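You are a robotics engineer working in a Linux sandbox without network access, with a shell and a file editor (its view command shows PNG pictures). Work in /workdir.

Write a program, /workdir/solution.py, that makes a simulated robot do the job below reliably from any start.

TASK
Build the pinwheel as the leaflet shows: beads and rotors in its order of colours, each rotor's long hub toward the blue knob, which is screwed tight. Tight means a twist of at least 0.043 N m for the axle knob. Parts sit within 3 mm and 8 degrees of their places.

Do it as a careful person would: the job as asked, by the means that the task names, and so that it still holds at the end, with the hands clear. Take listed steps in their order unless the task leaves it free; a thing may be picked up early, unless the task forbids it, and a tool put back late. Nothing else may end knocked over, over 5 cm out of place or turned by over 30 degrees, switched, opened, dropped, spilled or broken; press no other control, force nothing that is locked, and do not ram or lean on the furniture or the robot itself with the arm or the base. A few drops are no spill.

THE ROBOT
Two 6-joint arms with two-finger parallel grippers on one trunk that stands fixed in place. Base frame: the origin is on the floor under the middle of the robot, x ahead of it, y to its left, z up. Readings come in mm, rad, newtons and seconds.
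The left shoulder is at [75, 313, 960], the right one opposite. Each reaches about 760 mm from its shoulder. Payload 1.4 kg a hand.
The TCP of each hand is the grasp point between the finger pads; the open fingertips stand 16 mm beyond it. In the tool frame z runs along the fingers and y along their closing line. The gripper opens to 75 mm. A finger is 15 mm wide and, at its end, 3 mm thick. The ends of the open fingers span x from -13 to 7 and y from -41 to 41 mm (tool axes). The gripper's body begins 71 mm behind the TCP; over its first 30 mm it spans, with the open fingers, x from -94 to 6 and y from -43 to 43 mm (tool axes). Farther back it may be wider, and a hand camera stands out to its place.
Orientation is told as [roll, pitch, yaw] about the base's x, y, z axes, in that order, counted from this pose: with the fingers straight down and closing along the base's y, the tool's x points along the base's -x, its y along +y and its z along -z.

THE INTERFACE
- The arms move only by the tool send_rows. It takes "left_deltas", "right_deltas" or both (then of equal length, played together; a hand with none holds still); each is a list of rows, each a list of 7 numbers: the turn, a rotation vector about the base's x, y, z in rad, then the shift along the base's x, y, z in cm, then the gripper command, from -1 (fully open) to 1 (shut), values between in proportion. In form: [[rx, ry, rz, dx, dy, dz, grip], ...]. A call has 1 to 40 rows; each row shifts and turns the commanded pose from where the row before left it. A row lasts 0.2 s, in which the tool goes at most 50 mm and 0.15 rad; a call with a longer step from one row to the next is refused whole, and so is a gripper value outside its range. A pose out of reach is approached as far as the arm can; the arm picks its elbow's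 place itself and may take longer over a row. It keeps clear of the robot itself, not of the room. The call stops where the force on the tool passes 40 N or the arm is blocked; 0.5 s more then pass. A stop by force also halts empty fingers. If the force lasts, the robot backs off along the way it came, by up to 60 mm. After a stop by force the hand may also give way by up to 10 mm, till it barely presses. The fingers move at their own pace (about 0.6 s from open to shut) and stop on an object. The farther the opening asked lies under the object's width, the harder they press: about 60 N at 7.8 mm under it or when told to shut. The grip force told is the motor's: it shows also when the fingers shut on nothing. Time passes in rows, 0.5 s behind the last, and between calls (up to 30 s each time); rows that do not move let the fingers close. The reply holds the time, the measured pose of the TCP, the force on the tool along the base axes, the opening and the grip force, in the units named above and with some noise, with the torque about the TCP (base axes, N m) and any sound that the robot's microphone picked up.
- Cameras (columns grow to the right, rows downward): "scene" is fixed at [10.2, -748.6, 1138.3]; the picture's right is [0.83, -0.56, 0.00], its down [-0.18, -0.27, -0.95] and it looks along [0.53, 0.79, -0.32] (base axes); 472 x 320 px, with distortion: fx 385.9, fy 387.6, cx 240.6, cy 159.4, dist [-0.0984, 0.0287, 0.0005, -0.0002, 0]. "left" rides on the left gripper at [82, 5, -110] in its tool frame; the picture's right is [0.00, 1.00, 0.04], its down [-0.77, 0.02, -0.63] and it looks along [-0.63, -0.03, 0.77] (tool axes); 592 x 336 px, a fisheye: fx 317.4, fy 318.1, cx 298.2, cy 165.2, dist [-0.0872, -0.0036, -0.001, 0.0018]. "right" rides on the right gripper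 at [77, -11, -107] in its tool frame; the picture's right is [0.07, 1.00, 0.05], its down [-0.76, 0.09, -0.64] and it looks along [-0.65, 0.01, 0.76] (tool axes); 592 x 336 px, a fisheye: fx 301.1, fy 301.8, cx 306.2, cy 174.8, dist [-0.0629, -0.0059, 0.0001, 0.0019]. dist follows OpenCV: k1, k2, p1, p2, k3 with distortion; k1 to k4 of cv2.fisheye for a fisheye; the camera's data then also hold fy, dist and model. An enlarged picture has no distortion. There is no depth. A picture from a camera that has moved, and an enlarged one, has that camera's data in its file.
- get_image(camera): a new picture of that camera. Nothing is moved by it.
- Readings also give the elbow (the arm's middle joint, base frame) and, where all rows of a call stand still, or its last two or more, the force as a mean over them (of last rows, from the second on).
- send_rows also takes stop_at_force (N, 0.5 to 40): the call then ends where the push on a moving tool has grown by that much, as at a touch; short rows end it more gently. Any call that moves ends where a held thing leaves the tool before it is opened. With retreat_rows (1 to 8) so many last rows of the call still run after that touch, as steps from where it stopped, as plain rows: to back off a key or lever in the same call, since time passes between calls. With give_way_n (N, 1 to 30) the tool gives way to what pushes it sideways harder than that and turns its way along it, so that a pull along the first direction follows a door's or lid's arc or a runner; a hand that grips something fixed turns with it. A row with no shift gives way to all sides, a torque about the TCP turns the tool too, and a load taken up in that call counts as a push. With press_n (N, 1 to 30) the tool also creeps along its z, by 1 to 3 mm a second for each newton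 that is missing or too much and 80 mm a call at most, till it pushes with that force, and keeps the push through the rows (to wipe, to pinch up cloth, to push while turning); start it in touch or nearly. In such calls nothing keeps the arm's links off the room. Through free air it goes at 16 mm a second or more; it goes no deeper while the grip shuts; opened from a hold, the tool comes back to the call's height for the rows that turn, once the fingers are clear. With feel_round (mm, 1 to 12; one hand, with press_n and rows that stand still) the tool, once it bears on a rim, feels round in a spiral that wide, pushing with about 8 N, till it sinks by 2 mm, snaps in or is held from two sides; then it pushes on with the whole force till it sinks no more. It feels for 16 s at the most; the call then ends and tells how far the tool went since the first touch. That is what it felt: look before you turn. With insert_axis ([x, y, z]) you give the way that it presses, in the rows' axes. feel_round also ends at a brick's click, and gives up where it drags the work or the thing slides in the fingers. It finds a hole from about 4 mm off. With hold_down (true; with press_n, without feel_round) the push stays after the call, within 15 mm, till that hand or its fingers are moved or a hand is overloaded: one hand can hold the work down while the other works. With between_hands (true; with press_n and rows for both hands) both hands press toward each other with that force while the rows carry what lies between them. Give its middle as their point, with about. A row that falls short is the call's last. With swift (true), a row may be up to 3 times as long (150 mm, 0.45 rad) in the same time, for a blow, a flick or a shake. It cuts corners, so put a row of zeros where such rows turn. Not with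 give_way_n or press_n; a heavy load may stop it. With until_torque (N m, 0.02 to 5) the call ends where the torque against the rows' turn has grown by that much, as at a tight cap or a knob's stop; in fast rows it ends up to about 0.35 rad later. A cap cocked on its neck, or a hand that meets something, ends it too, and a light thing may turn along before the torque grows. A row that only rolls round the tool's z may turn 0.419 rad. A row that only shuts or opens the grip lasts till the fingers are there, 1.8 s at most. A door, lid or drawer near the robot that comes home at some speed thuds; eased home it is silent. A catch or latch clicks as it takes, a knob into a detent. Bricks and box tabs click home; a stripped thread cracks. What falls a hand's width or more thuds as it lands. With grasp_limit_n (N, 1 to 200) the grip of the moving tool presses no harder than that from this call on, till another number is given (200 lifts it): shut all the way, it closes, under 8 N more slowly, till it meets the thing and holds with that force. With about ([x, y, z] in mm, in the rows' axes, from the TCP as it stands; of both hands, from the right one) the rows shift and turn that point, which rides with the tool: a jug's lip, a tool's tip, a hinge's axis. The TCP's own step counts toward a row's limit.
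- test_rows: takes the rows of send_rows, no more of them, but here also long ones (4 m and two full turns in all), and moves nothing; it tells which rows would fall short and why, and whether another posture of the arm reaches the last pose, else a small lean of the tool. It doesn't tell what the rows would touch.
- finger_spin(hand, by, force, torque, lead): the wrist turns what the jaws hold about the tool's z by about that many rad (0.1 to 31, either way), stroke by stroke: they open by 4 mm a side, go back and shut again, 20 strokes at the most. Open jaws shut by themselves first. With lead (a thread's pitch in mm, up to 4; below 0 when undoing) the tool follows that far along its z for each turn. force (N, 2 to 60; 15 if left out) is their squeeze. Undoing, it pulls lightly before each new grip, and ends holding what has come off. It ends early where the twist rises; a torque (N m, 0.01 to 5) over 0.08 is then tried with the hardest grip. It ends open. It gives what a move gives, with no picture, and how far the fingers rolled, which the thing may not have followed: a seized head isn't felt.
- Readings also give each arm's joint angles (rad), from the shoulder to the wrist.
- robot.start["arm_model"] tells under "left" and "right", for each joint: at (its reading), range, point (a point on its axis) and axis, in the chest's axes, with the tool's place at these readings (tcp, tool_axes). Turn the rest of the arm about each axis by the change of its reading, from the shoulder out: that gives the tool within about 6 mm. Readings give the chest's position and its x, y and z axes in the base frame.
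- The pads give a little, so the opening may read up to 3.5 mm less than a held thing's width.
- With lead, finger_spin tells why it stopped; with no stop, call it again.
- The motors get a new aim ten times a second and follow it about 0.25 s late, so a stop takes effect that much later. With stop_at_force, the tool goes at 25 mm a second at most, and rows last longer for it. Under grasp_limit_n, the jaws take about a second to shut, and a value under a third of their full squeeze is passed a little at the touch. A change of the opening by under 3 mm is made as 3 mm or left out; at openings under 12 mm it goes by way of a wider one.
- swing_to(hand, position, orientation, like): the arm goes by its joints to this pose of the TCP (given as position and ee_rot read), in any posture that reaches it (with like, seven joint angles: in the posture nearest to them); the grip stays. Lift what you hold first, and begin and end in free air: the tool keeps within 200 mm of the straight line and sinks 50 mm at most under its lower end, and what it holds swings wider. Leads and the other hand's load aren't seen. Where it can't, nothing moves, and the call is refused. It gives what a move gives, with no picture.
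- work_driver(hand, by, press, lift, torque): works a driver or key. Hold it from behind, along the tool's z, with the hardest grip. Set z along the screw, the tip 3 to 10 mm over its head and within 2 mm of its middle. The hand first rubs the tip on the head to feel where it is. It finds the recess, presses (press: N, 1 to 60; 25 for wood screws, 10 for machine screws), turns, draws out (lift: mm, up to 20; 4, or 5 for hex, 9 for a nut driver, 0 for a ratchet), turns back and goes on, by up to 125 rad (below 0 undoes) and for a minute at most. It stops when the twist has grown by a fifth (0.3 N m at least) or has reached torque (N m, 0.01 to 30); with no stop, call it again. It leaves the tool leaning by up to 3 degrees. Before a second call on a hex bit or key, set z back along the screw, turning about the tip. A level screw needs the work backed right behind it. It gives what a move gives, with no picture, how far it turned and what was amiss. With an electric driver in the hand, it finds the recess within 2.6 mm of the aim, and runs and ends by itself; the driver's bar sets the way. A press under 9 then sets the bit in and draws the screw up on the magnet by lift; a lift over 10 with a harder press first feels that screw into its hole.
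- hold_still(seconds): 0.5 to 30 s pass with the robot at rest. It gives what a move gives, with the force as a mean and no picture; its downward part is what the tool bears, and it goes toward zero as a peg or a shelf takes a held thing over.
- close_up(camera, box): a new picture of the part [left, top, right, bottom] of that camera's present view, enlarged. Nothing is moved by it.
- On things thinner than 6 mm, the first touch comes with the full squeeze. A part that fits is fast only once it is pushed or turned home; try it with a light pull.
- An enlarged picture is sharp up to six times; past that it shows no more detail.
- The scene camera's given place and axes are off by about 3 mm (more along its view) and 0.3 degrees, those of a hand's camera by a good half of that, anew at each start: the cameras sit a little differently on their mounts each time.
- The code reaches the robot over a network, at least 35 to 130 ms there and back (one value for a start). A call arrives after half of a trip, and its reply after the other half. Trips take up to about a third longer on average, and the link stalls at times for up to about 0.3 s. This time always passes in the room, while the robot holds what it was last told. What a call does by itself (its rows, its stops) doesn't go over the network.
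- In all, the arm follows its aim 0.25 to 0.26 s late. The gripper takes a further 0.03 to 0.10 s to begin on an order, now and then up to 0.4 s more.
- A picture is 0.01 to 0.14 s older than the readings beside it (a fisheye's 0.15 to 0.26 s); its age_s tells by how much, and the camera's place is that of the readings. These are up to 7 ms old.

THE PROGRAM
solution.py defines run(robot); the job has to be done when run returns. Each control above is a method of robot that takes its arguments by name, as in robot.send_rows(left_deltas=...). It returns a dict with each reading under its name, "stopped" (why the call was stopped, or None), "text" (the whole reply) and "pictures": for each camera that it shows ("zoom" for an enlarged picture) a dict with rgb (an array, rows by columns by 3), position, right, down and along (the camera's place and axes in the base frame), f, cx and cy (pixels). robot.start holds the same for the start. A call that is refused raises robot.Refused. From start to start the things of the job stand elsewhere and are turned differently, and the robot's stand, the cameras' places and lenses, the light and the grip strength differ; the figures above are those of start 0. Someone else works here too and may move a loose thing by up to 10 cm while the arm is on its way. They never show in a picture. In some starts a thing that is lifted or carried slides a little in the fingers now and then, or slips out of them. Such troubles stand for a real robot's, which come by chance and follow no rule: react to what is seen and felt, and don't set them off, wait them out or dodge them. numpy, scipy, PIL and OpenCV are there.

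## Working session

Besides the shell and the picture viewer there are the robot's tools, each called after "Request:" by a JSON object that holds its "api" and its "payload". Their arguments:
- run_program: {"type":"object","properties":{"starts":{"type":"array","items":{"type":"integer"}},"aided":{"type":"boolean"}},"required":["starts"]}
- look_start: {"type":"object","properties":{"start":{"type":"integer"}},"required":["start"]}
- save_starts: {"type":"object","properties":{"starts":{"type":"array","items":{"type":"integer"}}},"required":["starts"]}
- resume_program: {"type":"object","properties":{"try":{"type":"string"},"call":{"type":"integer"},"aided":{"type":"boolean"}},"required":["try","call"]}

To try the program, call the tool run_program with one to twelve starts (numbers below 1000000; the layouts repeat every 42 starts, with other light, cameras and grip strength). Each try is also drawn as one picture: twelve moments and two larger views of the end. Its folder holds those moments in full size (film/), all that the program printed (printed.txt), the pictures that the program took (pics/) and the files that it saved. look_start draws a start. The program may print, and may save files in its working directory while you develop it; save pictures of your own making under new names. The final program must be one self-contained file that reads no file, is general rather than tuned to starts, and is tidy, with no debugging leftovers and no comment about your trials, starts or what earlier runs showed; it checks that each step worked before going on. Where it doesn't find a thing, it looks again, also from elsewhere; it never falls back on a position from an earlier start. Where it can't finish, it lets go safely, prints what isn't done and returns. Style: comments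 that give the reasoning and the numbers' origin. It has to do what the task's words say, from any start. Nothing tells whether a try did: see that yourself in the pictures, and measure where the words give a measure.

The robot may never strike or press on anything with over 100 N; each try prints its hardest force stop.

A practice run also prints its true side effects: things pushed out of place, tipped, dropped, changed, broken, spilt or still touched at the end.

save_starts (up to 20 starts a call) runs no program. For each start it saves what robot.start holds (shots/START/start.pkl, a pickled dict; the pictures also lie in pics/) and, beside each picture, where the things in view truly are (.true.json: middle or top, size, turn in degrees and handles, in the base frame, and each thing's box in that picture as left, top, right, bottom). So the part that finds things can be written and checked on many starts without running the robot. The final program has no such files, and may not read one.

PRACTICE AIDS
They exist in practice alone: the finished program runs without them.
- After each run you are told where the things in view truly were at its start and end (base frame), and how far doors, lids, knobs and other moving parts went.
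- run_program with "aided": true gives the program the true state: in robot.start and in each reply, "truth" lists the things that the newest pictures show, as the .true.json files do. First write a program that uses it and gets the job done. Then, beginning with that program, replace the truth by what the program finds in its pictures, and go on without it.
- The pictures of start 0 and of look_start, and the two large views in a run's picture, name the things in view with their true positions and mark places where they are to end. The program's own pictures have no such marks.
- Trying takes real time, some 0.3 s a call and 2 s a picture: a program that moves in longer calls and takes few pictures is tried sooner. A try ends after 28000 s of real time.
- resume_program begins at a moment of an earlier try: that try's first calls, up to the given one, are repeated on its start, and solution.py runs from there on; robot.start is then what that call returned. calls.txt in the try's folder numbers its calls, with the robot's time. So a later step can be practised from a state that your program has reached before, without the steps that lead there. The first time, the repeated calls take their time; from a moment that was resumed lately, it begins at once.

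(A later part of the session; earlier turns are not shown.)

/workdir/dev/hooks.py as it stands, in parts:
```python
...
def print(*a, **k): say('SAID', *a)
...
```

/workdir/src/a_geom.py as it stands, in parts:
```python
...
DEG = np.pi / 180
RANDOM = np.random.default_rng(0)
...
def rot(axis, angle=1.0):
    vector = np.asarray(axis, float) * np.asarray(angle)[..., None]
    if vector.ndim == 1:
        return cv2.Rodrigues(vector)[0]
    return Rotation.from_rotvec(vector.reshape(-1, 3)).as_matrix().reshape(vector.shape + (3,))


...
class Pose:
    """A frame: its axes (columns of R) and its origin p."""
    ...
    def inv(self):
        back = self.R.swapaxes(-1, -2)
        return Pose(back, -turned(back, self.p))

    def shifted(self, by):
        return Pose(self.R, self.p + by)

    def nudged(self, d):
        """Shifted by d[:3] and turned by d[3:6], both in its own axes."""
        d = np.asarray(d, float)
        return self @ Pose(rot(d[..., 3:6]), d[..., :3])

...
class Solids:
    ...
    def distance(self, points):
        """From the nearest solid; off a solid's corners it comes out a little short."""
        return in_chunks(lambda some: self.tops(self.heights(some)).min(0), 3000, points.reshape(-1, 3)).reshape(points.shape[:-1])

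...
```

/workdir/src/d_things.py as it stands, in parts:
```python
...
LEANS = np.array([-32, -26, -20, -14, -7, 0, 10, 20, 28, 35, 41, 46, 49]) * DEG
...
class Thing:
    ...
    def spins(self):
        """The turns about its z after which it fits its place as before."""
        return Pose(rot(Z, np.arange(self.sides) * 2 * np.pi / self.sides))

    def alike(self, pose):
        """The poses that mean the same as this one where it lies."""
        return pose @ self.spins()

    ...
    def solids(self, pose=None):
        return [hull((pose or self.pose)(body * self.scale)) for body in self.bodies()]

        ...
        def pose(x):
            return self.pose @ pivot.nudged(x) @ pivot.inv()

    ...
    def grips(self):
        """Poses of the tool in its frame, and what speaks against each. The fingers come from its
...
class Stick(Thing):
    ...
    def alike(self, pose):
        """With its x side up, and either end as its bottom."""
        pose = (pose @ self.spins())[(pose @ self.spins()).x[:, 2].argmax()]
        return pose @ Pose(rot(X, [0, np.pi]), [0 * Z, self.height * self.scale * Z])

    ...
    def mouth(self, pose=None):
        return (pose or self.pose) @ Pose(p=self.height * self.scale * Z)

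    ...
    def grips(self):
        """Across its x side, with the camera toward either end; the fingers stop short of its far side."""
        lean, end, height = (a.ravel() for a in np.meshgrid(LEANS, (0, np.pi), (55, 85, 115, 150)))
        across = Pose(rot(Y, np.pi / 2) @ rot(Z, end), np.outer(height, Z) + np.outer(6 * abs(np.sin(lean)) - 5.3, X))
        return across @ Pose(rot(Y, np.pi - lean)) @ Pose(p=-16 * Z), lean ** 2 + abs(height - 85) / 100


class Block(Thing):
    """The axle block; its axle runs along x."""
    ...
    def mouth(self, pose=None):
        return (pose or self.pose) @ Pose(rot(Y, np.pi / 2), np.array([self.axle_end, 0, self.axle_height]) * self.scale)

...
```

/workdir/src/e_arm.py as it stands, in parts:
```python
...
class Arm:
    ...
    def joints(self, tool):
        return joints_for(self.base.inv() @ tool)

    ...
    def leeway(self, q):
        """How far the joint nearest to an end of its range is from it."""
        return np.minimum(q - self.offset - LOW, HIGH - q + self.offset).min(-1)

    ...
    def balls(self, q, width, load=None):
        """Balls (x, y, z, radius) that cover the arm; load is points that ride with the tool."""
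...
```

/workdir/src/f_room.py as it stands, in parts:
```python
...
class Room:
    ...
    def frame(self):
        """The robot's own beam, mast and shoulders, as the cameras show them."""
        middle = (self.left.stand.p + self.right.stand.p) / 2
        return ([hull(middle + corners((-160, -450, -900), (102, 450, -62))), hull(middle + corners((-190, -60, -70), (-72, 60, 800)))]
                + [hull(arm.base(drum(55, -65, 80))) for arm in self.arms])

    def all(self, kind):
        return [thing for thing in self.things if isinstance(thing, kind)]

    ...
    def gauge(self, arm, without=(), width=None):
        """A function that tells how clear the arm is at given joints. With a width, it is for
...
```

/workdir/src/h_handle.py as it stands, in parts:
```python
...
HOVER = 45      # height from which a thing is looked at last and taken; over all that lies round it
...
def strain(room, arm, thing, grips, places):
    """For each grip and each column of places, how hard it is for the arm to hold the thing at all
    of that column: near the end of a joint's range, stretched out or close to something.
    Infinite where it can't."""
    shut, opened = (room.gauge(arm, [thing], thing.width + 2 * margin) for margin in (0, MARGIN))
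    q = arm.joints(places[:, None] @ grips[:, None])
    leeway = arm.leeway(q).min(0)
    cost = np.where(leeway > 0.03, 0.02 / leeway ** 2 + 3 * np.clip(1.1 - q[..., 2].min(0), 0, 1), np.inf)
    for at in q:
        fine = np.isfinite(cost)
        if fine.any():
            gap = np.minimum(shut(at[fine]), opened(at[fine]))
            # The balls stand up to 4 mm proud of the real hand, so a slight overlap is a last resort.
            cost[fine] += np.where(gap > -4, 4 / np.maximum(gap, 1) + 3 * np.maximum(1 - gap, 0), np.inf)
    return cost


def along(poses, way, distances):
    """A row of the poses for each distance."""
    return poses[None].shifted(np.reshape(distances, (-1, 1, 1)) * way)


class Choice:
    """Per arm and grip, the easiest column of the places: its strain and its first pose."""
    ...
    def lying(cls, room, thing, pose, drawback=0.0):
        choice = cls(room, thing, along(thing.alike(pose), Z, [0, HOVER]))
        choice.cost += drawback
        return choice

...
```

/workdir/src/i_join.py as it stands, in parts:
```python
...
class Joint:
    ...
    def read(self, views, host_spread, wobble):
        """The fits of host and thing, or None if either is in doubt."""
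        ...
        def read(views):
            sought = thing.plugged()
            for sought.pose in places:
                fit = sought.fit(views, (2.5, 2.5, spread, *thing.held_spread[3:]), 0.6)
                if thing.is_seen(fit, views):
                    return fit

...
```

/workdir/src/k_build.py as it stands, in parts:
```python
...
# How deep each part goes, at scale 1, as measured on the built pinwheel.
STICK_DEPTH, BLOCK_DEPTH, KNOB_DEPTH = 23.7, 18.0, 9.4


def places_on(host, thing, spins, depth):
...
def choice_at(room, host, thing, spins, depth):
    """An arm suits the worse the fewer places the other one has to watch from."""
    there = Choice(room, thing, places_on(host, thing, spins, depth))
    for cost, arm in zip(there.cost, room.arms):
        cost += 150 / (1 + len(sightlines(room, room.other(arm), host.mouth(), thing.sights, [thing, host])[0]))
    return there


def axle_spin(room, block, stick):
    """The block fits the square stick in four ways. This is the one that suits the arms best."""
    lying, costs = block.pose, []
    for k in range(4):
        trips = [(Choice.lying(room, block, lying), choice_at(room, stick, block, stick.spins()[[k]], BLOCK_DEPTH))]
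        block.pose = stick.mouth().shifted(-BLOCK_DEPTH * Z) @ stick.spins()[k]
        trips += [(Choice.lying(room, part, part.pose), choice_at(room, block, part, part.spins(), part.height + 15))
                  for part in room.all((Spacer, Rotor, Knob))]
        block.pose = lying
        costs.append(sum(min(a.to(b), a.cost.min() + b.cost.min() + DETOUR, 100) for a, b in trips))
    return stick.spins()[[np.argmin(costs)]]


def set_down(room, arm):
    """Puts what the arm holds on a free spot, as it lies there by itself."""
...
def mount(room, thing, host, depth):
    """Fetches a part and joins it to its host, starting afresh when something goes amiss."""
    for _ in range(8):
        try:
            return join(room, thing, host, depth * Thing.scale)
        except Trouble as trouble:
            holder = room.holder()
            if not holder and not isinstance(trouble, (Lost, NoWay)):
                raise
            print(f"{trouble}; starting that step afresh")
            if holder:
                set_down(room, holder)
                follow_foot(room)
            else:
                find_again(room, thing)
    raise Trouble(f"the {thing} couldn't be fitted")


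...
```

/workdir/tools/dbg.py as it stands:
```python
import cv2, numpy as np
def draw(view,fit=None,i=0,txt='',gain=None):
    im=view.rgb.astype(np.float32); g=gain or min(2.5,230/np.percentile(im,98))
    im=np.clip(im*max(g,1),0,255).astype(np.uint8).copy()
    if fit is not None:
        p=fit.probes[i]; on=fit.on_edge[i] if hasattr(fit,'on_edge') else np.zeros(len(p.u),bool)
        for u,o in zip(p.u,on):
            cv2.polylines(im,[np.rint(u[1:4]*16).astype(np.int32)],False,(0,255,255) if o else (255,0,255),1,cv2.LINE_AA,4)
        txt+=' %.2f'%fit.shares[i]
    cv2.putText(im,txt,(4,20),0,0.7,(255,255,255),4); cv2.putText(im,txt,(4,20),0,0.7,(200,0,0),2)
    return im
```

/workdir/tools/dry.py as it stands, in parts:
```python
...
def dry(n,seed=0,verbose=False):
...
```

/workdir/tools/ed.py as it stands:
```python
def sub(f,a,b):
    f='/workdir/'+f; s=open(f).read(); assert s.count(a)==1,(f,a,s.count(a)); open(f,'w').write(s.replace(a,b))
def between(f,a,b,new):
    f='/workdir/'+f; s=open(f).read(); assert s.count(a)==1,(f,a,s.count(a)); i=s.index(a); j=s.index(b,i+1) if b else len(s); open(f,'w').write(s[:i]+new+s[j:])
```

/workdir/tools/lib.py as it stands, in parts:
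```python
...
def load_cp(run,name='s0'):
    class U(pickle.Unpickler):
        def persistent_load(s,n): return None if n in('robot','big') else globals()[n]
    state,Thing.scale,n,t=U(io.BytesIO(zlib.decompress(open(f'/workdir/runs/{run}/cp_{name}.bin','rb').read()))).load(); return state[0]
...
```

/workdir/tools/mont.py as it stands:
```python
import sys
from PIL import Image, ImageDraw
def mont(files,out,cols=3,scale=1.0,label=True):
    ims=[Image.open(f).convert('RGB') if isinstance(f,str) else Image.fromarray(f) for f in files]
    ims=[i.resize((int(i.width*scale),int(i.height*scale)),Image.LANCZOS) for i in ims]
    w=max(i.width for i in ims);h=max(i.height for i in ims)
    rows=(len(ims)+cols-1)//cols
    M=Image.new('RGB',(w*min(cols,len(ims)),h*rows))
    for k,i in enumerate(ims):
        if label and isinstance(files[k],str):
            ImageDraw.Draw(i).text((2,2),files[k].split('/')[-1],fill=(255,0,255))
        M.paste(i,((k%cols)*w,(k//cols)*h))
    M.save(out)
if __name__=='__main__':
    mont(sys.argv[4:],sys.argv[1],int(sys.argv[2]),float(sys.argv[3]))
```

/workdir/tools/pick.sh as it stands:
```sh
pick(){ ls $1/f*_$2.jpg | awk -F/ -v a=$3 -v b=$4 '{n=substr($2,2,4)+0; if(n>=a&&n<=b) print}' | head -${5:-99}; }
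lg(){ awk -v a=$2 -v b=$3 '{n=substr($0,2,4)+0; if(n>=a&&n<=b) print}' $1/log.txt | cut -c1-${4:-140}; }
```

```bash
cd /workdir && sed -n '/^class Block/,/^class /p' src/d_things.py; source tools/pick.sh; cd runs; lg 055_start128 490 620 130; cd ..; cat > /tmp/a128.py <<'EOF'
exec(open('/workdir/tools/lib.py').read())
run='055_start128'
room=load_cp(run,'s9'); sp=room.all(Spacer)[1]; print(sp.pose.p, room.table, room.all(Tray)[0].pose.inv()(sp.pose.p), room.all(Tray)[0].span)
P=along(sp.alike(sp.pose),Z,[0,HOVER]); grips,_=sp.grips(); W=sp.width+11
for arm in room.arms:
    q=arm.joints(P[:,None]@grips[:,None]); lw=arm.leeway(q).min(0)
    b,r=arm.balls(q.reshape(-1,6),W)
    gf=(Solids(room.frame()).distance(b)-r).min(-1).reshape(q.shape[:-1]).min(0)
    gt=(Solids(room.all(Tray)[0].solids()).distance(b)-r).min(-1).reshape(q.shape[:-1]).min(0)
    ga=room.gauge(arm,[sp],W)(q.reshape(-1,6)).reshape(q.shape[:-1]).min(0)
    ok=lw>0.03
    for i in range(len(LEANS)):
        s=np.where(ok[i],ga[i],-99); j=s.argmax(); print(arm.side,round(LEANS[i]/DEG),'all %.1f frame %.1f tray %.1f lw %.2f'%(s[j],gf[i,j],gt[i,j],lw[i,j]),(P[0,j]@grips[i]).y,' best frame only %.1f'%np.where(ok[i],gf[i],-99).max())
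EOF
python /tmp/a128.py
```

```text
class Block(Thing):
    """The axle block; its axle runs along x."""
    sides, squeeze, colour = 1, 60, "brown"
    radius, height = 12.57, 28.95
    axle_height, axle_end, grip_height = 18.6, 115.5, 7.0
    lying_spread, held_spread = (2.5, 2.5, 0.7, 0.005, 0.015, 0.02), (3, 3, 3, 0.03, 0.03, 0.02)
    standing_spread = 2.5, 2, 0.7, 0.01, 0.015, 0.015
    bare = shaft = 102.9    # how much of the axle no part covers yet, and its whole length
    thread = (0, -9), (2.35, -9), (2.35, -1.2), (1.3, 0), (0, 0)
    turns = np.arange(0, 360, 3) * DEG

    def marks(self):
        """Even where its top glares, the cube is more purple than the tray's wood, and the steel is bluer."""
        axle = np.repeat(np.outer(np.linspace(20, 110, 10), X), 2, 0) + 20 * Z
        return [(ring(7, 24), ring(22, 24), (-0.3, 1, -1)), (axle, axle + np.outer([7, -7] * 10, Y), (0, -0.5, -1))]

    def resting(self):
        """Off its fork it tips over the cube's edge until the axle's end is down."""
        edge = Pose(p=self.radius * self.scale * X)
        return edge @ Pose(rot(Y, 8.7 * DEG)) @ edge.inv()

    def lies(self):
        return [Pose(), self.resting()]

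    def focus(self):
        return self.points()

    def mouth(self, pose=None):
        return (pose or self.pose) @ Pose(rot(Y, np.pi / 2), np.array([self.axle_end, 0, self.axle_height]) * self.scale)

    def edges(self, pose, eye):
        k, tip = self.scale, self.mouth(pose)
        shaft = np.array([(0, -self.bare), (2.85, -self.bare), (2.85, -10.5), (0, -10.5)])
        return (cuboid(pose, self.radius * k, self.height * k, 0.3, eye, self.cue)
                + lathe(tip, np.array(self.thread) * k, eye, n=10)[2:] + lathe(tip, shaft * k, eye)[2:])

    def is_seen(self, fit, views):
        """By cube and thread alone: the polished shaft mirrors the tray, and may not show against it."""
        ends = Block(fit.pose)
        ends.bare = 11
        return super().is_seen(ends.fit(views, np.zeros(6), 0.7), views)

    def bodies(self):
        return [corners((-self.radius, -self.radius, 0), (self.radius, self.radius, self.height)),
                corners((0, -2.9, self.axle_height - 2.9), (self.axle_end, 2.9, self.axle_height + 2.9))]

    def grips(self):
        """By the two sides that run along the axle."""
        grips, costs = super().grips()
        twice = np.tile(np.arange(len(costs)), 2)
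        return Pose(rot(Z, np.repeat([0, np.pi], len(costs)))) @ grips[twice], costs[twice]


class Foot(Thing):
[492 1070]   inspected green rotor 41.62310261834707 [ -2.9   0.  -41.6] want 43.7
[492 1070] CHECKPOINT s9
[492 1070] SAID no grip suits the yellow spacer; starting that step afresh
[505 1104] found again yellow spacer [227.6  99.2 739.1] z[ -0.   0. 100.] was [227.   98.2 738.5] z[  0.  -0. 100.]
[505 1104] SAID no grip suits the yellow spacer; starting that step afresh
[517 1132] found again yellow spacer [227.1  98.2 738.8] z[  0.  -0. 100.] was [227.6  99.2 739.1] z[ -0.   0. 100.]
[517 1132] SAID no grip suits the yellow spacer; starting that step afresh
[529 1155] found again yellow spacer [227.   98.4 739. ] z[  0.   0. 100.] was [227.1  98.2 738.8] z[  0.  -0. 100.]
[529 1155] SAID no grip suits the yellow spacer; starting that step afresh
[541 1181] found again yellow spacer [226.9  98.8 738.8] z[  0.  -0. 100.] was [227.   98.4 739. ] z[  0.   0. 100.]
[541 1181] SAID no grip suits the yellow spacer; starting that step afresh
[555 1211] found again yellow spacer [227.2  97.6 739.3] z[ -0.   0. 100.] was [226.9  98.8 738.8] z[  0.  -0. 100.]
[555 1211] SAID no grip suits the yellow spacer; starting that step afresh
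[569 1239] found again yellow spacer [226.9  97.4 738.9] z[ -0.   0. 100.] was [227.2  97.6 739.3] z[ -0.   0. 100.]
[569 1239] SAID no grip suits the yellow spacer; starting that step afresh
[583 1266] found again yellow spacer [225.8  98.2 738.9] z[  0.  -0. 100.] was [226.9  97.4 738.9] z[ -0.   0. 100.]
[595 1298] picked yellow spacer right [-1.4 -0.  19.6] [ 0.5  0.  -0.9] w 14.2 15.4 cost 19.9
[606 1328] picked yellow spacer right [ 4.5 -0.  18.1] [-0.4  0.  -0.9] w 13.6 15.4 cost 6.7
[615 1354]   measured host [-0.5 -0.2 -2.1] [ 0.3 -0.3  0.1] grasp [ 0.5  0.1 -1.9] [-0.5  0.4 -0.2]
[227.03  98.21 738.5 ] 739.5024862932282 [-147.71  -26.4    -0.32] 139.8400210195087
left -32 all -2.0 frame 7.1 tray -2.0 lw 0.04 [-1.  0.  0.]  best frame only 36.3
left -26 all -2.0 frame 16.5 tray -2.0 lw 0.46 [ 0.98  0.17 -0.  ]  best frame only 27.1
left -20 all -2.0 frame 15.1 tray -2.0 lw 0.58 [ 0.98  0.17 -0.  ]  best frame only 24.2
left -14 all -2.0 frame 13.6 tray -2.0 lw 0.69 [ 0.98  0.17 -0.  ]  best frame only 28.8
left -7 all -2.0 frame 11.7 tray -2.0 lw 0.83 [ 0.98  0.17 -0.  ]  best frame only 23.5
left 0 all -1.9 frame 9.8 tray -1.9 lw 0.83 [ 0.98  0.17 -0.  ]  best frame only 15.9
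left 10 all -1.9 frame 7.0 tray -1.9 lw 0.65 [ 0.98  0.17 -0.  ]  best frame only 8.0
left 20 all -1.9 frame 4.2 tray -1.9 lw 0.49 [ 0.98  0.17 -0.  ]  best frame only 7.2
left 28 all -2.0 frame 2.1 tray -2.0 lw 0.37 [ 0.98  0.17 -0.  ]  best frame only 7.2
left 35 all -2.0 frame 7.2 tray -2.0 lw 0.32 [ 1. -0. -0.]  best frame only 12.7
left 41 all -2.0 frame 7.1 tray -2.0 lw 0.26 [ 1. -0. -0.]  best frame only 21.6
left 46 all -1.9 frame 7.1 tray -1.9 lw 0.21 [ 1. -0. -0.]  best frame only 24.5
left 49 all -2.7 frame 7.1 tray -2.7 lw 0.19 [ 1. -0. -0.]  best frame only 28.6
right -32 all -5.0 frame 21.7 tray -5.0 lw 0.10 [ 0.87  0.5  -0.  ]  best frame only 42.7
right -26 all -5.0 frame 25.7 tray -5.0 lw 0.29 [ 0.77  0.64 -0.  ]  best frame only 28.3
right -20 all -5.0 frame 25.3 tray -5.0 lw 0.06 [ 0.87  0.5  -0.  ]  best frame only 25.3
right -14 all -4.9 frame 8.1 tray -4.9 lw 0.58 [ 0.34  0.94 -0.  ]  best frame only 18.4
right -7 all -2.0 frame 7.1 tray -2.0 lw 0.29 [-1.  0.  0.]  best frame only 17.2
right 0 all -1.9 frame 7.2 tray -1.9 lw 0.52 [-1.  0.  0.]  best frame only 13.4
right 10 all -1.9 frame 7.2 tray -1.9 lw 0.80 [-1.  0.  0.]  best frame only 8.0
right 20 all -1.9 frame 7.2 tray -1.9 lw 1.08 [-1.  0.  0.]  best frame only 7.2
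right 28 all -2.0 frame 7.2 tray -2.0 lw 1.12 [-1.  0.  0.]  best frame only 7.2
right 35 all -2.0 frame 6.1 tray -2.0 lw 1.03 [-0.98 -0.17  0.  ]  best frame only 16.5
right 41 all -2.0 frame 8.3 tray -2.0 lw 0.93 [-0.98 -0.17  0.  ]  best frame only 27.3
right 46 all -1.9 frame 10.1 tray -1.9 lw 0.86 [-0.98 -0.17  0.  ]  best frame only 36.4
right 49 all -1.9 frame 11.2 tray -1.9 lw 0.82 [-0.98 -0.17  0.  ]  best frame only 31.1
```

```bash
cd /workdir && cat > /tmp/e9.py <<'EOF'
exec(open('/workdir/tools/ed.py').read())
f='src/h_handle.py'
sub(f, """            gap = np.minimum(shut(at[fine]), opened(at[fine]))
            # The balls stand up to 4 mm proud of the real hand, so a slight overlap is a last resort.
            cost[fine] += np.where(gap > -4, 4 / np.maximum(gap, 1) + 3 * np.maximum(1 - gap, 0), np.inf)
""", """            gap = opened(at[fine])
            # The balls stand up to 4 mm proud of the real hand, and places are known to 2 mm. So a
            # slight overlap is a last resort, as long as the fingers don't close into it.
            bearable = (gap > -6) & (shut(at[fine]) > np.minimum(gap, 0) - 1)
            cost[fine] += np.where(bearable, 4 / np.maximum(gap, 1) + 3 * np.maximum(1 - gap, 0), np.inf)
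""")
f='src/k_build.py'
sub(f, "block.pose = stick.mouth().shifted(-BLOCK_DEPTH * Z) @ stick.spins()[k]", "block.pose = stick.mouth().shifted(-BLOCK_DEPTH * Z) @ stick.spins()[k] @ Pose(rot(Y, DROOP))")
sub(f, "STICK_DEPTH, BLOCK_DEPTH, KNOB_DEPTH = 23.7, 18.0, 9.4\n", "STICK_DEPTH, BLOCK_DEPTH, KNOB_DEPTH = 23.7, 18.0, 9.4\nDROOP = 3.2 * DEG   # of the laden axle, from the play of stick and block\n")
sub(f, """            if holder:
                set_down(room, holder)
                follow""", """            if isinstance(trouble, NoWay):
                thing.stroke = np.multiply(thing.stroke, 0.85)  # shorter strokes need less room
            if holder:
                set_down(room, holder)
                follow""")
EOF
python /tmp/e9.py; cat tools/dry.py; cat > /tmp/a139.py <<'EOF'
exec(open('/workdir/tools/lib.py').read())
run='055_start139'
room=load_cp(run,'s4'); block,stick=room.all(Block)[0],room.all(Stick)[0]
print((stick.mouth()@axle_spin(room,block,stick)).x)
room=load_cp(run,'s10'); block,knob=room.all(Block)[0],room.all(Knob)[0]
for k in range(8):
    print(k,choice_at(room,block,knob,knob.spins(),9.4).cost.min()); knob.stroke=np.multiply(knob.stroke,0.85)
room=load_cp('055_start128','s9'); sp=room.all(Spacer)[1]; c=Choice.lying(room,sp,sp.pose); print(c.cost); print((c.poses@c.grips).y[...,0])
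EOF
python /tmp/a139.py
```

```text
"""kinematic dry run of the planners"""
exec(open('/workdir/tools/lib.py').read())
import traceback
def layout(n, seed=0):
    T=[]
    for c in ('scene','left','right'):
        j=json.load(open(f'/workdir/shots/{n}/pics/000_{c}.true.json'))
        for t in (j if isinstance(j,list) else j['things']):
            if not any(t['name']==o['name'] and norm(np.subtract(t['centre'],o['centre']))<8 for o in T): T.append(t)
    for f in glob.glob(f'/workdir/runs/0[34]*_start{n}/log.pkl'):
        L=pickle.load(open(f,'rb'))
        for v in L.get('views',[]):
            for t in v.get('truth') or []:
                if sum(t['name']==o['name'] for o in T)<{'large bead':3,'pinwheel rotor':3,'axle spacer':2}.get(t['name'],1) and not any(t['name']==o['name'] and norm(np.subtract(t['centre'],o['centre']))<8 for o in T): T.append(t)
    room=Room(Fake(n)); Thing.scale=1.0
    f=[t for t in T if t['name']=='pinwheel foot'][0]
    foot=Foot(Pose(rot(Z,f['yaw']*DEG),[*f['centre'][:2],f['foot_top_z'][1]])); room.table=foot.pose.p[2]-Foot.height
    room.built=[foot]; room.things=[foot]+truth_things(room,foot,T)
    if not room.all(Leaflet):
        a,b=room.all(Tray); d=unit((a.pose.p-b.pose.p)*np.sign(a.pose.p[1]-b.pose.p[1])); R=rot(Z,heading(d)-np.pi/2)
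        room.things.append(Leaflet(Pose(R,[*foot.pose.p[:2],room.table])@Pose(p=(175,20,0))))
    for b,c in zip(room.all(Bead),('green','white','orange')): b.colour=c
    if seed:
        r=np.random.default_rng(seed*100+n); mid=Pose(p=foot.pose.p*[1,1,0])
        to=np.array([r.uniform(380,600),r.uniform(-165,95),0])
        M=Pose(rot(Z,r.uniform(-6,6)*DEG),mid.p+0.6*(to-mid.p))@mid.inv()
        for t in room.things: t.pose=M@t.pose
        foot.pose=foot.pose@Pose(rot(Z,r.uniform(0,np.pi/2)))
        for a in room.arms: a.set_errors(r.normal(size=17)*Calibration.ARM*0.8)
    return room
LOG=[]
def _send(self,aims,**o):
    self.read=self.aim=np.clip(aims[-1],LOW,HIGH); self.bias=0*self.bias
    self.width=self.opening if self.opening>0 else NEXT[0].width-1
    self.moment=-0.2*self.pose.z*(self.opening==0)
    if self.held: self.held.pose=self.pose@self.grasp
    if 'until_torque' in o: return 'torque'
Arm.send=_send; LAG*=0; PLAY*=0
Seating.push=lambda s,depth,most: s.arm.slide(s.tool(depth)) or True
NEXT=[None]; _pick=pick
def pick(room,thing,a,b):
    NEXT[0]=thing; r=_pick(room,thing,a,b); LOG.append('%s%.1f'%(r[0].side[0],a.to(b))); return r
class FV:
    screens=[]
    def amended(s,*a): return s
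def _picture(self,around=None,margin=6):
    v=FV(); v.screens=[]; v.pose=self.pose@self.mount; return v
Arm.picture=_picture
class FF: pass
def _fit(self,views,spread,wobble=0.0,**k):
    f=FF(); f.pose=self.pose; f.share=1; f.shares=[1]*len(views); f.shifts=[np.zeros(3)]*len(views); f.x=np.zeros(9); f.spread=np.zeros(9); f.views=views; return f
Thing.fit=_fit; Turned.is_seen=Thing.is_seen
def _engage(self):
    self.measure(); self.run_up(3); a=self.arc(); LOG.append('arc %d %d'%(a[0]/DEG,a[1]/DEG)); return 0.0
Screwing.engage=_engage
def steps_of(room):
    foot, stick, block, knob = (room.all(kind)[0] for kind in (Foot, Stick, Block, Knob))
    beads=room.all(Bead); rotors=sorted(room.all(Rotor),key=lambda r:-r.span); first,last=room.all(Spacer)
    steps = [(stick, foot, STICK_DEPTH)]+[(bead, stick, Stick.height - STICK_DEPTH - i * Bead.height) for i, bead in enumerate(beads)]+[(block, stick, BLOCK_DEPTH)]
    depth = Block.shaft
    for thing in first, *rotors, last:
        steps += [(thing, block, depth)]; depth -= thing.height
    return steps + [(knob, block, KNOB_DEPTH)]
_r=Room.route
def _route(self,arm,goal,margin):
    try: return _r(self,arm,goal,margin)
    except NoWay:
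        w=[f.name for f in traceback.extract_stack()][-5:-1]
        if 'go_to_first' in w: LOG.append('x')
        else: print('NOWAY',w,arm.side,(arm.q/DEG).round(),(goal/DEG).round(),self.gauge(arm)(np.array([arm.q,goal])).round(),'other',(self.other(arm).q/DEG).round())
        raise
Room.route=_route
def find_again(room,thing): LOG.append('AGAIN')
def feet_in_sight(*a): return []
def dry(n,seed=0,verbose=False):
    RANDOM.bit_generator.state=np.random.default_rng(seed).bit_generator.state; room=layout(n,seed); LOG.clear(); t0=time.time()
    try:
        room.unknown=[room.layer(35)]
        for a in room.arms: a.rest[0]=a.outward * np.clip((room.elbow_room(a) - 420) / 330, 0, 0.3); a.read=a.aim=a.rest.copy()
        for thing,host,depth in steps_of(room):
            LOG.append('|'+str(thing).split()[1][:3])
            mount(room,thing,host,depth); room.built.append(thing)
        room.rest(); r='ok'
    except Trouble as e:
        r='FAIL %s'%e
        if verbose: traceback.print_exc()
    print(n,seed,room.things[0].pose.p[:2].round(),r,'%ds'%(time.time()-t0),' '.join(LOG),flush=True); return room
if __name__=='__main__' and len(sys.argv)>1 and sys.argv[0].endswith('dry.py'):
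    for a in sys.argv[1:]: dry(*map(int,a.split(':')))
[[ 0.14 -0.99  0.  ]]
0 inf
1 2.9360617871372634
2 2.577089305287244
3 2.612863770400205
4 2.5642120553216614
5 2.621624786178809
6 2.6469399765101125
7 2.595679102969021
[[22.42 22.35 22.31 21.88 21.94 21.17   inf 23.17 23.06 21.79 22.11 21.7  22.4 ]
 [23.92 22.53 22.41 21.91 22.21 21.7  24.77 23.58 23.02 21.74 22.06 21.26 23.51]]
[[-0.17 -0.87 -0.5  -0.5   0.87  0.17  0.    0.94  0.94  0.87  0.87  0.77  0.77]
 [ 0.64  0.64  0.34  0.34  0.17 -0.94 -0.87 -0.94 -0.87 -0.77 -0.77 -0.64 -0.5 ]]
```

```bash
cd /workdir && cat > /tmp/e10.py <<'EOF'
exec(open('/workdir/tools/ed.py').read())
f='src/k_build.py'
sub(f, """        trips += [(Choice.lying(room, part, part.pose), choice_at(room, block, part, part.spins(), part.height + 15))
                  for part in room.all((Spacer, Rotor, Knob))]
""", """        for part in room.all((Spacer, Rotor, Knob)):
            depth = KNOB_DEPTH if isinstance(part, Knob) else Block.shaft
            trips.append((Choice.lying(room, part, part.pose), choice_at(room, block, part, part.spins(), depth)))
""")
sub('tools/dry.py', "mount(room,thing,host,depth); room.built.append(thing)\n", "mount(room,thing,host,depth); room.built.append(thing)\n            if isinstance(thing,Block): thing.pose=thing.pose.nudged(RANDOM.normal([0,0,0,0,3*DEG,0],[1.5,1.5,1,0,0.5*DEG,1*DEG]))\n")
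EOF
python /tmp/e10.py; python /tmp/a139.py | head -1; cat tools/dryall.sh; nproc; (for s in 2 3 4 5; do bash tools/dryall.sh $s; done >/dev/null 2>&1; echo done > /tmp/drydone) > /dev/null 2>&1 &
```

```text
[[-0.99 -0.14  0.  ]]
export OMP_NUM_THREADS=1 OPENBLAS_NUM_THREADS=1
cd /workdir; s=$1
python tools/dry.py $(for i in 0 1 2 3 4 5 6 7 8 9; do echo $i:$s; done) > /tmp/a.txt 2>&1 & python tools/dry.py $(for i in 10 11 12 13 14 15 16 17 18 19; do echo $i:$s; done) > /tmp/b.txt 2>&1; wait; cat /tmp/a.txt /tmp/b.txt > /tmp/dry$s.txt
2
```

```bash
cd /workdir && cat src/a_geom.py | head -75; cat src/b_view.py; sed -n '1,45p' src/d_things.py
```

```text
import copy
import itertools
import time

import cv2
import numpy as np
from scipy import ndimage
from scipy.optimize import least_squares
from scipy.spatial import ConvexHull
from scipy.spatial.distance import cdist
from scipy.spatial.transform import Rotation

X, Y, Z = np.eye(3)
DEG = np.pi / 180
RANDOM = np.random.default_rng(0)


class Trouble(Exception):
    """A step didn't work; the message says which."""


class NoWay(Trouble):
    """The planners found nothing."""


class Lost(Trouble):
    """The part isn't where it was believed to be."""


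# ---------------------------------------------------------------- geometry
# Lengths are in mm and angles in rad. Most functions also take stacks of their arguments,
# so that the planners can weigh thousands of poses at once.

def norm(v):
    return np.linalg.norm(v, axis=-1)


def unit(v):
    return v / (norm(v)[..., None] + 1e-12)


def dot(a, b):
    return (a * b).sum(-1)


def rot(axis, angle=1.0):
    vector = np.asarray(axis, float) * np.asarray(angle)[..., None]
    if vector.ndim == 1:
        return cv2.Rodrigues(vector)[0]
    return Rotation.from_rotvec(vector.reshape(-1, 3)).as_matrix().reshape(vector.shape + (3,))


def rotvec(matrix):
    return Rotation.from_matrix(matrix.reshape(-1, 3, 3)).as_rotvec().reshape(matrix.shape[:-1])


def turned(matrix, v):
    return (matrix @ np.asarray(v, float)[..., None])[..., 0]


def angle_between(a, b):
    return np.arctan2(norm(np.cross(a, b)), dot(a, b))


def turn_onto(a, b):
    """The smallest turn that takes direction a into direction b."""
    return rot(unit(np.cross(a, b)), angle_between(a, b))


def heading(v):
    return np.arctan2(v[..., 1], v[..., 0])


def direction(azimuth, elevation=0.0):
    azimuth, elevation = np.broadcast_arrays(azimuth, elevation)


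# ---------------------------------------------------------------- pictures

class View:
    """A picture with its lens and the place that we believe it was taken from."""

    def __init__(self, picture):
        self.rgb = picture["rgb"]
        self.image = self.rgb.astype(np.float32)
        self.size = np.array(self.rgb.shape[1::-1])
        self.f = np.array([picture["f"], picture.get("fy", picture["f"])])
        self.centre = np.array([picture["cx"], picture["cy"]])
        self.lens, self.dist = picture.get("model"), picture.get("dist")
        axes = np.array([picture["right"], picture["down"], picture["along"]]).T
        self.told = Pose(Rotation.from_matrix(axes).as_matrix(), picture["position"])
        self.pose = self.told
        self.screens = []   # solids that are known to stand in the way

    def bend(self, c):
        """Points in the camera's axes to distorted, normalised picture coordinates."""
        k = self.dist
        if self.lens == "fisheye":
            r = np.hypot(c[..., 0], c[..., 1]) + 1e-9
            t = np.arctan2(r, c[..., 2])
            s = np.minimum(t, 1.4) ** 2     # the polynomial means nothing beyond the lens's rim
            return c[..., :2] * (t * (1 + s * (k[0] + s * (k[1] + s * (k[2] + s * k[3])))) / r)[..., None]
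        u = c[..., :2] / np.maximum(c[..., 2:], 1e-3)
        if self.lens == "radial":           # the tangential terms stay under 0.3 px
            s = np.minimum((u ** 2).sum(-1, keepdims=True), 1.0)
            u = u * (1 + s * (k[0] + s * (k[1] + s * k[4])))
        return u

    def project(self, points, pose=None):
        return self.bend((pose or self.pose).inv()(points)) * self.f + self.centre

    def rays(self, pixels):
        want = (np.asarray(pixels, float) - self.centre) / self.f
        r = np.linalg.norm(want, axis=-1, keepdims=True) + 1e-9
        t = np.linspace(0, 1.4, 400)
        t = np.interp(r, self.bend(np.c_[np.sin(t), 0 * t, np.cos(t)])[:, 0], t)
        return np.concatenate([want / r * np.sin(t), np.cos(t)], -1) @ self.pose.R.T

    def on_plane(self, pixels, point, normal=Z):
        d = self.rays(pixels)
        return self.pose.p + d * ((point - self.pose.p) @ normal / (d @ normal))[..., None]

    def amended(self, screen, shift=0.0):
        """A copy with one more thing in the way, and its place corrected."""
        view = copy.copy(self)
        view.pose, view.screens = self.pose.shifted(shift), self.screens + (screen.solids() if screen else [])
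        return view

    def hidden(self, points):
        return Solids(self.screens).hide(self.pose.p, points) if self.screens else np.zeros(points.shape[:-1], bool)

    def inside(self, pixels, margin=0):
        return ((pixels >= margin) & (pixels <= self.size - 1 - margin)).all(-1)

    def sample(self, pixels, image=None):
        image = self.image if image is None else image
        flat = pixels.reshape(-1, pixels.shape[-2], 2).astype(np.float32)
        out = cv2.remap(image, flat, None, cv2.INTER_LINEAR, borderMode=cv2.BORDER_REPLICATE)
        return out.reshape(pixels.shape[:-1] + image.shape[2:])


def colour_axes(rgb):
    """Brightness, red over green and green over blue, as logarithms: shade and colour cast
    then only add a constant, and drop out of differences."""
    c = np.log(rgb + 12.0)
    return np.stack([c.mean(-1), c[..., 0] - c[..., 1], c[..., 1] - c[..., 2]], -1)


class Map:
    """A part of the table, as some views show it."""

    def __init__(self, views, low, high, step):
        x, y = np.meshgrid(np.arange(low[0], high[0], step), np.arange(low[1], high[1], step), indexing="ij")
        self.views, self.grid, self.step, self.levels = views, np.stack([x, y, 0 * x], -1), step, {}

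    def level(self, height):
        """The views laid flat onto that level and blended, the steepest counting most; NaN where none shows it."""
        if height not in self.levels:
            points = self.grid + height * Z
            colour, total = np.zeros(points.shape), np.zeros(points.shape[:2])
            for view in self.views:
                pixels, sight = view.project(points), unit(points - view.pose.p)
                known = view.inside(pixels, 2) & (sight @ view.pose.z > 0.55) & (sight[..., 2] < -0.4)
                known[known] = ~view.hidden(points[known])
                change = colour_axes(view.sample(pixels)) - colour
                if (known & (total > 0)).any():     # each picture has its own exposure and colour cast
                    change -= np.median(change[known & (total > 0)], 0)
                weight = np.minimum(ndimage.distance_transform_edt(known) * self.step / 30, 1) ** 2 * sight[..., 2] ** 10
                total += weight
                colour += change * (weight / (total + 1e-12))[..., None]
            self.levels[height] = np.where(total[..., None] > 0, colour, np.nan)
        return self.levels[height]

    def matches(self, marks, turns, floor):
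        """Scores (1 at most) and poses on the floor at which the marks are seen, best first. A mark
        is (inner, outer, cue): pairs of points on one level whose colours differ as the cue says."""
        scores = np.zeros((len(turns), *self.grid.shape[:2]), np.float32)
        for inner, outer, cue in marks:
            pad = int(norm(np.vstack([inner, outer])).max() / self.step) + 1
            value = np.float32(self.level(3 * round((floor + inner[0, 2]) / 3)) @ unit(np.array(cue, float)))
            shifted = np.lib.stride_tricks.sliding_window_view(np.pad(value, pad, constant_values=np.nan), value.shape)
            for score, turn in zip(scores, turns):
                i, o = (np.rint(turned(rot(Z, turn), p) / self.step).astype(int).T + pad for p in (inner, outer))
                change = np.nan_to_num(shifted[i[0], i[1]] - shifted[o[0], o[1]])
                score += (change / (np.abs(change) + 0.12)).sum(0) / sum(len(mark[0]) for mark in marks)
        best = scores.max(0)
        top = best == ndimage.maximum_filter(best, int(22 / self.step) | 1)
        found = zip(best[top], np.asarray(turns)[scores.argmax(0)[top]], self.grid[top] + floor * Z)
        return [(score, Pose(rot(Z, turn), place)) for score, turn, place in sorted(found, key=lambda f: -f[0])[:8]]


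# ---------------------------------------------------------------- the things
# Sizes are measured from close-ups, for a kit of scale 1; the kit's real scale comes out of the
# calibration. Each part's origin is the middle of the face that goes on first, with z
# pointing into the part, so every part is fitted by a move along its own -z.

# How a colour differs from its likely surroundings, in the terms of colour_axes.
CUES = {"green": (0, -1, 0.2), "orange": (0, 1, 0.5), "white": (1, -0.6, -0.6), "yellow": (0, 0, 1),
        "blue": (0, -0.3, -1), "brown": (-1, 1, 0), None: (0, 0, 0)}
# The last two of those axes for each plastic at its palest. Glare makes orange as good as yellow.
TINTS = {"green": (-0.35, 0.4), "orange": (0.2, 0.5), "yellow": (0.2, 0.5), "white": (0, 0.08), "blue": (0, -0.4)}

# How far the tool may lean in a grip at the table: one way the fingers' heels come down to it,
# the other way the camera.
LEANS = np.array([-32, -26, -20, -14, -7, 0, 10, 20, 28, 35, 41, 46, 49]) * DEG


def lathe(pose, profile, eye, cue=ANY, n=20):
    """The edges of a convex turned body. profile lists (radius, height) from the rim of the
    bore in the bottom round to that in the top; a radius of 0 means no bore."""
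    e = pose.inv()(eye)
    r, z = np.transpose(profile)
    out, up = unit(np.c_[np.diff(z), -np.diff(r)]).T
    turn = (np.arange(n)[:, None] + ALONG) * 2 * np.pi / n
    spokes = direction(turn)
    facing = out[:, None] * (spokes[:, 2] @ e - r[:-1, None]) + (up * (e[2] - z[:-1]))[:, None] > 0
    edges = []
    for i in np.flatnonzero(r):
        ring = pose(spokes * r[i] + z[i] * Z)
        if i in (0, len(r) - 1):
            edges.append((ring, facing[-1], DARKER) if i else (ring, facing[0], -DARKER))
        else:
            edges.append((ring, 1 * facing[i] + facing[i - 1], np.outer(1.0 * facing[i] - facing[i - 1], cue)))
    for i in np.flatnonzero(np.diff(z) > 2):
        graze = (r[i] - up[i] * (e[2] - z[i]) / out[i]) / (np.hypot(e[0], e[1]) + 1e-9)
        for side in (1, -1):
            spoke = direction(heading(e) + side * np.arccos(np.clip(graze, -1, 1)))
            edges.append(line(pose(spoke * r[i] + z[i] * Z), pose(spoke * r[i + 1] + z[i + 1] * Z),
                              int(2.2 * np.sqrt(z[i + 1] - z[i])), abs(graze) < 1, side * np.array(cue)))
    return edges


def cuboid(pose, half, height, rounding, eye, cue=ANY, across=5, up=5):
    """The edges of an upright square prism, half as wide as given."""
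```

```bash
cd /workdir && cat src/g_calibrate.py; sed -n '/^class Foot/,/^class Tray/p' src/d_things.py; sed -n '/^class Leaflet/,$p' src/d_things.py; sed -n '/^class Stick(/,/^class /p' src/d_things.py
```

```text
# ---------------------------------------------------------------- calibration
# The hands are read some degrees and up to 30 mm off, and the fits leave half a millimetre.
# So both cameras first look at the foot from many postures. That gives each arm's errors, the
# foot's place and the kit's scale, all in one frame in which the table is level.

class Calibration:
    # What is expected beforehand. Per arm: shift and turn of its base, the same of its camera's
    # mount, zero errors of five joints. Then the foot's place, its turn and the kit's scale.
    ARM = [10, 8, 3, 0.015, 0.015, 0.02, 1.5, 1.5, 2, 0.004, 0.004, 0.004, 0.03, 0.03, 0.05, 0.05, 0.05]
    PRIOR = np.array(ARM + ARM + [50, 50, 30, 0.2, 0.03])

    def __init__(self, room, foot):
        self.room, self.foot, self.first = room, foot, foot.pose
        self.x, self.doubt = np.zeros(len(self.PRIOR)), np.eye(len(self.PRIOR))
        self.sights = []    # each a view and the foot's pose in its camera's frame, at scale 1

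    def adopt(self, x):
        x = x * self.PRIOR
        self.room.left.set_errors(x[:17])
        self.room.right.set_errors(x[17:34])
        self.foot.pose = self.first.stepped(np.r_[x[34:37], 0, 0, x[37]])
        Thing.scale = 1 + x[38]
        self.room.table = self.foot.pose.p[2] - Foot.height * Thing.scale

    def expected(self, views):
        arm = views[0].arm
        camera = arm.tool(arm.true(np.array([v.read for v in views]), np.array([v.slack for v in views]))) @ arm.mount
        seen = camera.inv() @ self.foot.pose
        return Pose(seen.R, seen.p / Thing.scale)

    def misfit(self, x):
        self.adopt(x)
        misses = []
        for arm in self.room.arms:
            mine = [s for s in self.sights if s[0].arm is arm]
            if mine:
                seen = Pose([s[1].R for s in mine], [s[1].p for s in mine])
                misses.append(self.expected([s[0] for s in mine]).step_to(seen) / [0.5, 0.5, 0.6, 0.003, 0.003, 0.002])
        return np.vstack(misses)

    def add(self, view, pose):
        seen = view.pose.inv() @ squared_with(pose, self.foot.pose)
        self.sights.append((view, Pose(seen.R, seen.p / Thing.scale)))
        result = least_squares(lambda x: np.r_[self.misfit(x).ravel(), x], self.x, loss="soft_l1", f_scale=2, max_nfev=12)
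        self.x, self.doubt = result.x, np.linalg.inv(result.jac.T @ result.jac)
        self.adopt(self.x)

    def sight(self, arm):
        """Looks for the foot as widely as the doubt that is left calls for."""
        guesses = []
        for x in [*RANDOM.multivariate_normal(self.x, self.doubt, 20), self.x]:
            self.adopt(x)
            guesses.append((arm.pose @ arm.mount).inv() @ self.foot.pose)
        spread = np.std([Pose().step_to(guesses[-1].inv() @ g) for g in guesses], 0) + [1, 1, 1, 0.005, 0.005, 0.005]
        view = self.room.picture(arm, self.foot.points(), [self.foot], 8 + 2.5 * spread[:3].max())
        guess = self.foot.pose
        if spread[:3].max() > 6:
            guess = Pose(guess.R, [*foot_places(view, self.room.table), guess.p][0])
        fit = fit_foot(view, [guess], np.minimum(spread, [6, 6, 12, 0.06, 0.06, 0.06]))
        if fit:
            self.add(view, fit.pose)

    def tour(self, arm, count, stride, margin):
        """Sights from postures as unlike those so far as the room allows."""
        n = 5000
        ways = direction(RANDOM.uniform(-np.pi, np.pi, n), np.arcsin(RANDOM.uniform(0.45, 1, n)))
        q, _ = self.room.viewpoints(arm, self.foot.points(), ways, RANDOM.uniform(200, 400, n), [self.foot])
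        q = q[norm(q - arm.q) < max(stride, np.percentile(norm(q - arm.q), 3))]
        q = q[self.room.gauge(arm)(q) > margin]
        visited = [arm.true(view.read, view.slack) for view, _ in self.sights if view.arm is arm]
        stops = []
        for _ in range(min(count, len(q))):
            stops.append(q[norm(q[:, None] - np.array(visited + stops)).min(1).argmax()])
        while stops:
            if self.room.go_to_first(arm, [stops.pop(int(norm(stops - arm.q).argmin()))], margin) is not None:
                self.sight(arm)


def squared_with(pose, other):
    """The pose of a square thing, turned by whole quarters to agree best with the other."""
    return max((pose @ Pose(rot(Z, k * np.pi / 2)) for k in range(4)), key=lambda p: p.x @ other.x)


def foot_places(view, table):
    """Where the foot may be, on that part of the table where both arms can work."""
    foot = Foot(Pose())
    found = Map([view], (200, -400), (800, 400), 4).matches(foot.marks(), foot.turns, table)
    return [(pose @ foot.resting()).p for score, pose in found if score > 0.3]


def fit_foot(view, guesses, spread):
    fit = max((Foot(guess).fit([view], spread) for guess in guesses), key=lambda f: f.score)
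    fit = Foot(fit.pose).fit([view], [2, 2, 4, 0.02, 0.02, 0.02])
    # A true fit lays over 80 % of the outline on edges, a false one under 60 %.
    return fit if fit.share > 0.72 and fit.count > 40 else None


def feet_in_sight(room, arm, table):
    """Close-ups from where the camera is, each with what may be the foot's pose."""
    for place in foot_places(room.picture(arm, without=room.things), table)[:3]:
        view = room.picture(arm, place + drum(95, -30, 0), room.things)
        fit = fit_foot(view, [Pose(rot(Z, turn * DEG), place) for turn in range(0, 90, 15)], [8, 8, 20, 0.07, 0.07, 0.1])
        if fit and angle_between(fit.pose.z, Z) < 10 * DEG:
            yield view, fit.pose


def foot_sights(room, arm):
    """Nothing is known of the table yet, so the arm stays high."""
    for yaw, pitch in ((35, 1.5), (25, 1.3), (50, 1.5), (10, 1.5), (45, 1.2), (65, 1.3), (-10, 1.3)):
        room.make_way(arm)
        room.go(arm, np.array([-arm.outward * yaw * DEG, 0.1, 1.4, pitch, 0, 0]))
        # Any likely height will do to lay out the picture; the fit finds the distance from the size.
        yield from feet_in_sight(room, arm, arm.stand.p[2] - 180)


def find_foot(room):
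    """A sight by each camera. Uncalibrated, they agree within 45 mm if both are of the foot."""
    for left in foot_sights(room, room.left):
        for right in foot_sights(room, room.right):
            if norm(left[1].p - right[1].p) < 80:
                return left, right
    raise Trouble("the foot wasn't found")


def calibrate(room):
    room.rest()
    first = find_foot(room)
    seen = first[0][1]
    foot = Foot(Pose(rot(Z, heading(seen.x)), seen.p))
    room.things, room.built = [foot], [foot]
    calibration = Calibration(room, foot)
    for view, pose in first:
        calibration.add(view, pose)
    # Until they are surveyed: low things anywhere on the table, and the leaflet behind the foot.
    behind = [(x, y, z) for y in (-600, 600) for x, z in ((10, 0), (120, 250), (900, 0), (900, 250))]
    room.unknown = [room.layer(50), hull(foot.pose.p + behind)]
    for arm in room.arms:   # a resting arm is less in the other's way when it is turned outward
        arm.rest[0] = arm.outward * np.clip((room.elbow_room(arm) - 420) / 330, 0, 0.3)
    room.rest()
    for arm in room.arms:
        calibration.tour(arm, 3, 1.3, 45)
        calibration.tour(arm, 9, 9.0, 30)
        room.go(arm, arm.rest)
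        if sum(view.arm is arm for view, _ in calibration.sights) < 8:
            raise Trouble(f"the {arm.side} camera doesn't see the foot well enough to calibrate its arm")


def follow_foot(room):
    """If the foot has been moved, all that is built has gone with it."""
    foot = room.built[0]
    for arm in room.arms:
        room.make_way(arm)
        if room.look_from(arm, foot.points(), direction(heading(arm.stand.p - foot.pose.p), 55 * DEG), 0.3, 330, room.built, 40):
            for _, pose in feet_in_sight(room, arm, room.table):
                step = foot.pose.step_to(squared_with(pose, foot.pose)) * [1, 1, 0, 0, 0, 1]
                return room.move_built(foot, foot.pose.stepped(step))
class Foot(Thing):
    """Its origin is the mouth of its hole."""
    sides, colour = 4, "brown"
    radius, height, wood, hole = 53.0, 30.85, 24.7, 6.55
    standing_spread = 2, 2, 0.3, 0.002, 0.002, 0.02
    turns = np.arange(0, 90, 10) * DEG

    def resting(self):
        return Pose(p=self.height * self.scale * Z)

    def marks(self):
        """Redder and darker, but not yellower, than what is round it."""
        return [(*border(self.radius, self.radius, 20, 20, 6, 6), (-0.2, 1, -0.5))]

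    def mouth(self, pose=None):
        return pose or self.pose

    def edges(self, pose, eye):
        w, h, a = np.array([self.radius, self.wood, self.hole]) * self.scale
        edges = []
        for k in range(4):
            side = pose @ Pose(rot(Z, k * np.pi / 2))
            e = side.inv()(eye)
            edges += [line(side([w, -w, 0]), side([w, w, 0]), 12, True, ANY if e[0] > w else (-0.3, 1, 0)),
                      line(side([w, w, -h]), side([w, w, 0]), 3, e[0] > w or e[1] > w),
                      line(side([w, -w, -h]), side([w, w, -h]), 4, e[0] > w + 30, (0, 1, 0)),
                      line(side([a, -a, 0]), side([a, a, 0]), 2, e[0] > 0, DARKER)]
        return edges

    def bodies(self):
        return [corners((-self.radius, -self.radius, -self.height), (self.radius, self.radius, 0))]


class Tray(Thing):
class Leaflet(Thing):
    """Its origin is on the table, under the middle of its lower edge. It leans back along x."""
    scale, raised, colour = 1.0, 0.0, "white"
    lying_spread, turns = (5, 5, 1.5, 0.003, 0.005, 0.04), np.arange(-40, 41, 2) * DEG
    sheet = Pose(rot(Z, -np.pi / 2) @ rot(X, 60 * DEG), 5 * Z)  # x to the reader's right, y up the page
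    beads = (50, 211), (50, 227), (50, 243)     # in step 3, from the bottom up
    rotors = (-11, 174), (90, 174), (191, 174)  # the parts lists of steps 6, 7 and 8

    def on_sheet(self, places, pose=Pose()):
        return (pose @ self.sheet)(np.c_[places, np.zeros(len(places))])

    def marks(self):
        """Drawings of the foot and the knob, against the blank paper beside them."""
        spots = {21: ((40, 20), (64, 85)), 38: ((-60, -80), (-60, -90)), 70: ((138, 117), (164, 186)), 85: ((-11, -45), (-11, 12)),
                 107: ((-58, -80), (-38, -15), (43, 20), (63, 85))}
        return [(*(self.on_sheet([(x, y) for x in xs]) for xs in zip(*pairs)), DARKER) for y, pairs in spots.items()]

    def edges(self, pose, eye):
        ends = self.on_sheet([(-210.4, 0), (210.4, 0), (210.4, 300.4), (-210.4, 300.4)], pose)
        return [line(a, b, 30) for a, b in zip(ends, np.roll(ends, -1, 0))]

    def bodies(self):
        return [np.vstack([corners((0, -211, 0), (194, 211, 5)), corners((148, -211, 265), (155, 211, 266))])]
class Stick(Thing):
    sides, squeeze = 4, 60
    radius, height, swell = 5.75, 183.25, 0.02
    # Its rounded edges show its roll only to 3 degrees; the pads and the hole set it better than that.
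    lying_spread, held_spread = (2, 2, 2.5, 0.015, 0.02, 0), (3, 3, 3, 0.03, 0.03, 0)
    standing_spread, sights = (1, 1, 0.7, 0.012, 0.012, 0), (0.25, 0.8)
    turns = np.arange(0, 180, 2.5) * DEG

    def marks(self):
        return [(*border(self.height * self.scale / 2, self.radius, 16, 3.5, 14, 4), (1, -1, 0))]

    def alike(self, pose):
        """With its x side up, and either end as its bottom."""
        pose = (pose @ self.spins())[(pose @ self.spins()).x[:, 2].argmax()]
        return pose @ Pose(rot(X, [0, np.pi]), [0 * Z, self.height * self.scale * Z])

    def resting(self):
        return Pose(rot(Y, -np.pi / 2), np.array([self.height / 2, 0, self.radius]) * self.scale)

    def mouth(self, pose=None):
        return (pose or self.pose) @ Pose(p=self.height * self.scale * Z)

    def edges(self, pose, eye):
        return cuboid(pose, self.radius * self.scale, self.height * self.scale, 0.7, eye, across=3, up=30)

    def bodies(self):
        return [corners((-self.radius, -self.radius, 0), (self.radius, self.radius, self.height))]

    def grips(self):
        """Across its x side, with the camera toward either end; the fingers stop short of its far side."""
        lean, end, height = (a.ravel() for a in np.meshgrid(LEANS, (0, np.pi), (55, 85, 115, 150)))
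        across = Pose(rot(Y, np.pi / 2) @ rot(Z, end), np.outer(height, Z) + np.outer(6 * abs(np.sin(lean)) - 5.3, X))
        return across @ Pose(rot(Y, np.pi - lean)) @ Pose(p=-16 * Z), lean ** 2 + abs(height - 85) / 100


class Block(Thing):
```

```bash
sleep 570; ls /tmp/dry*
```

```text
/tmp/dry0.txt
/tmp/dry1.txt
/tmp/dry2.txt
```

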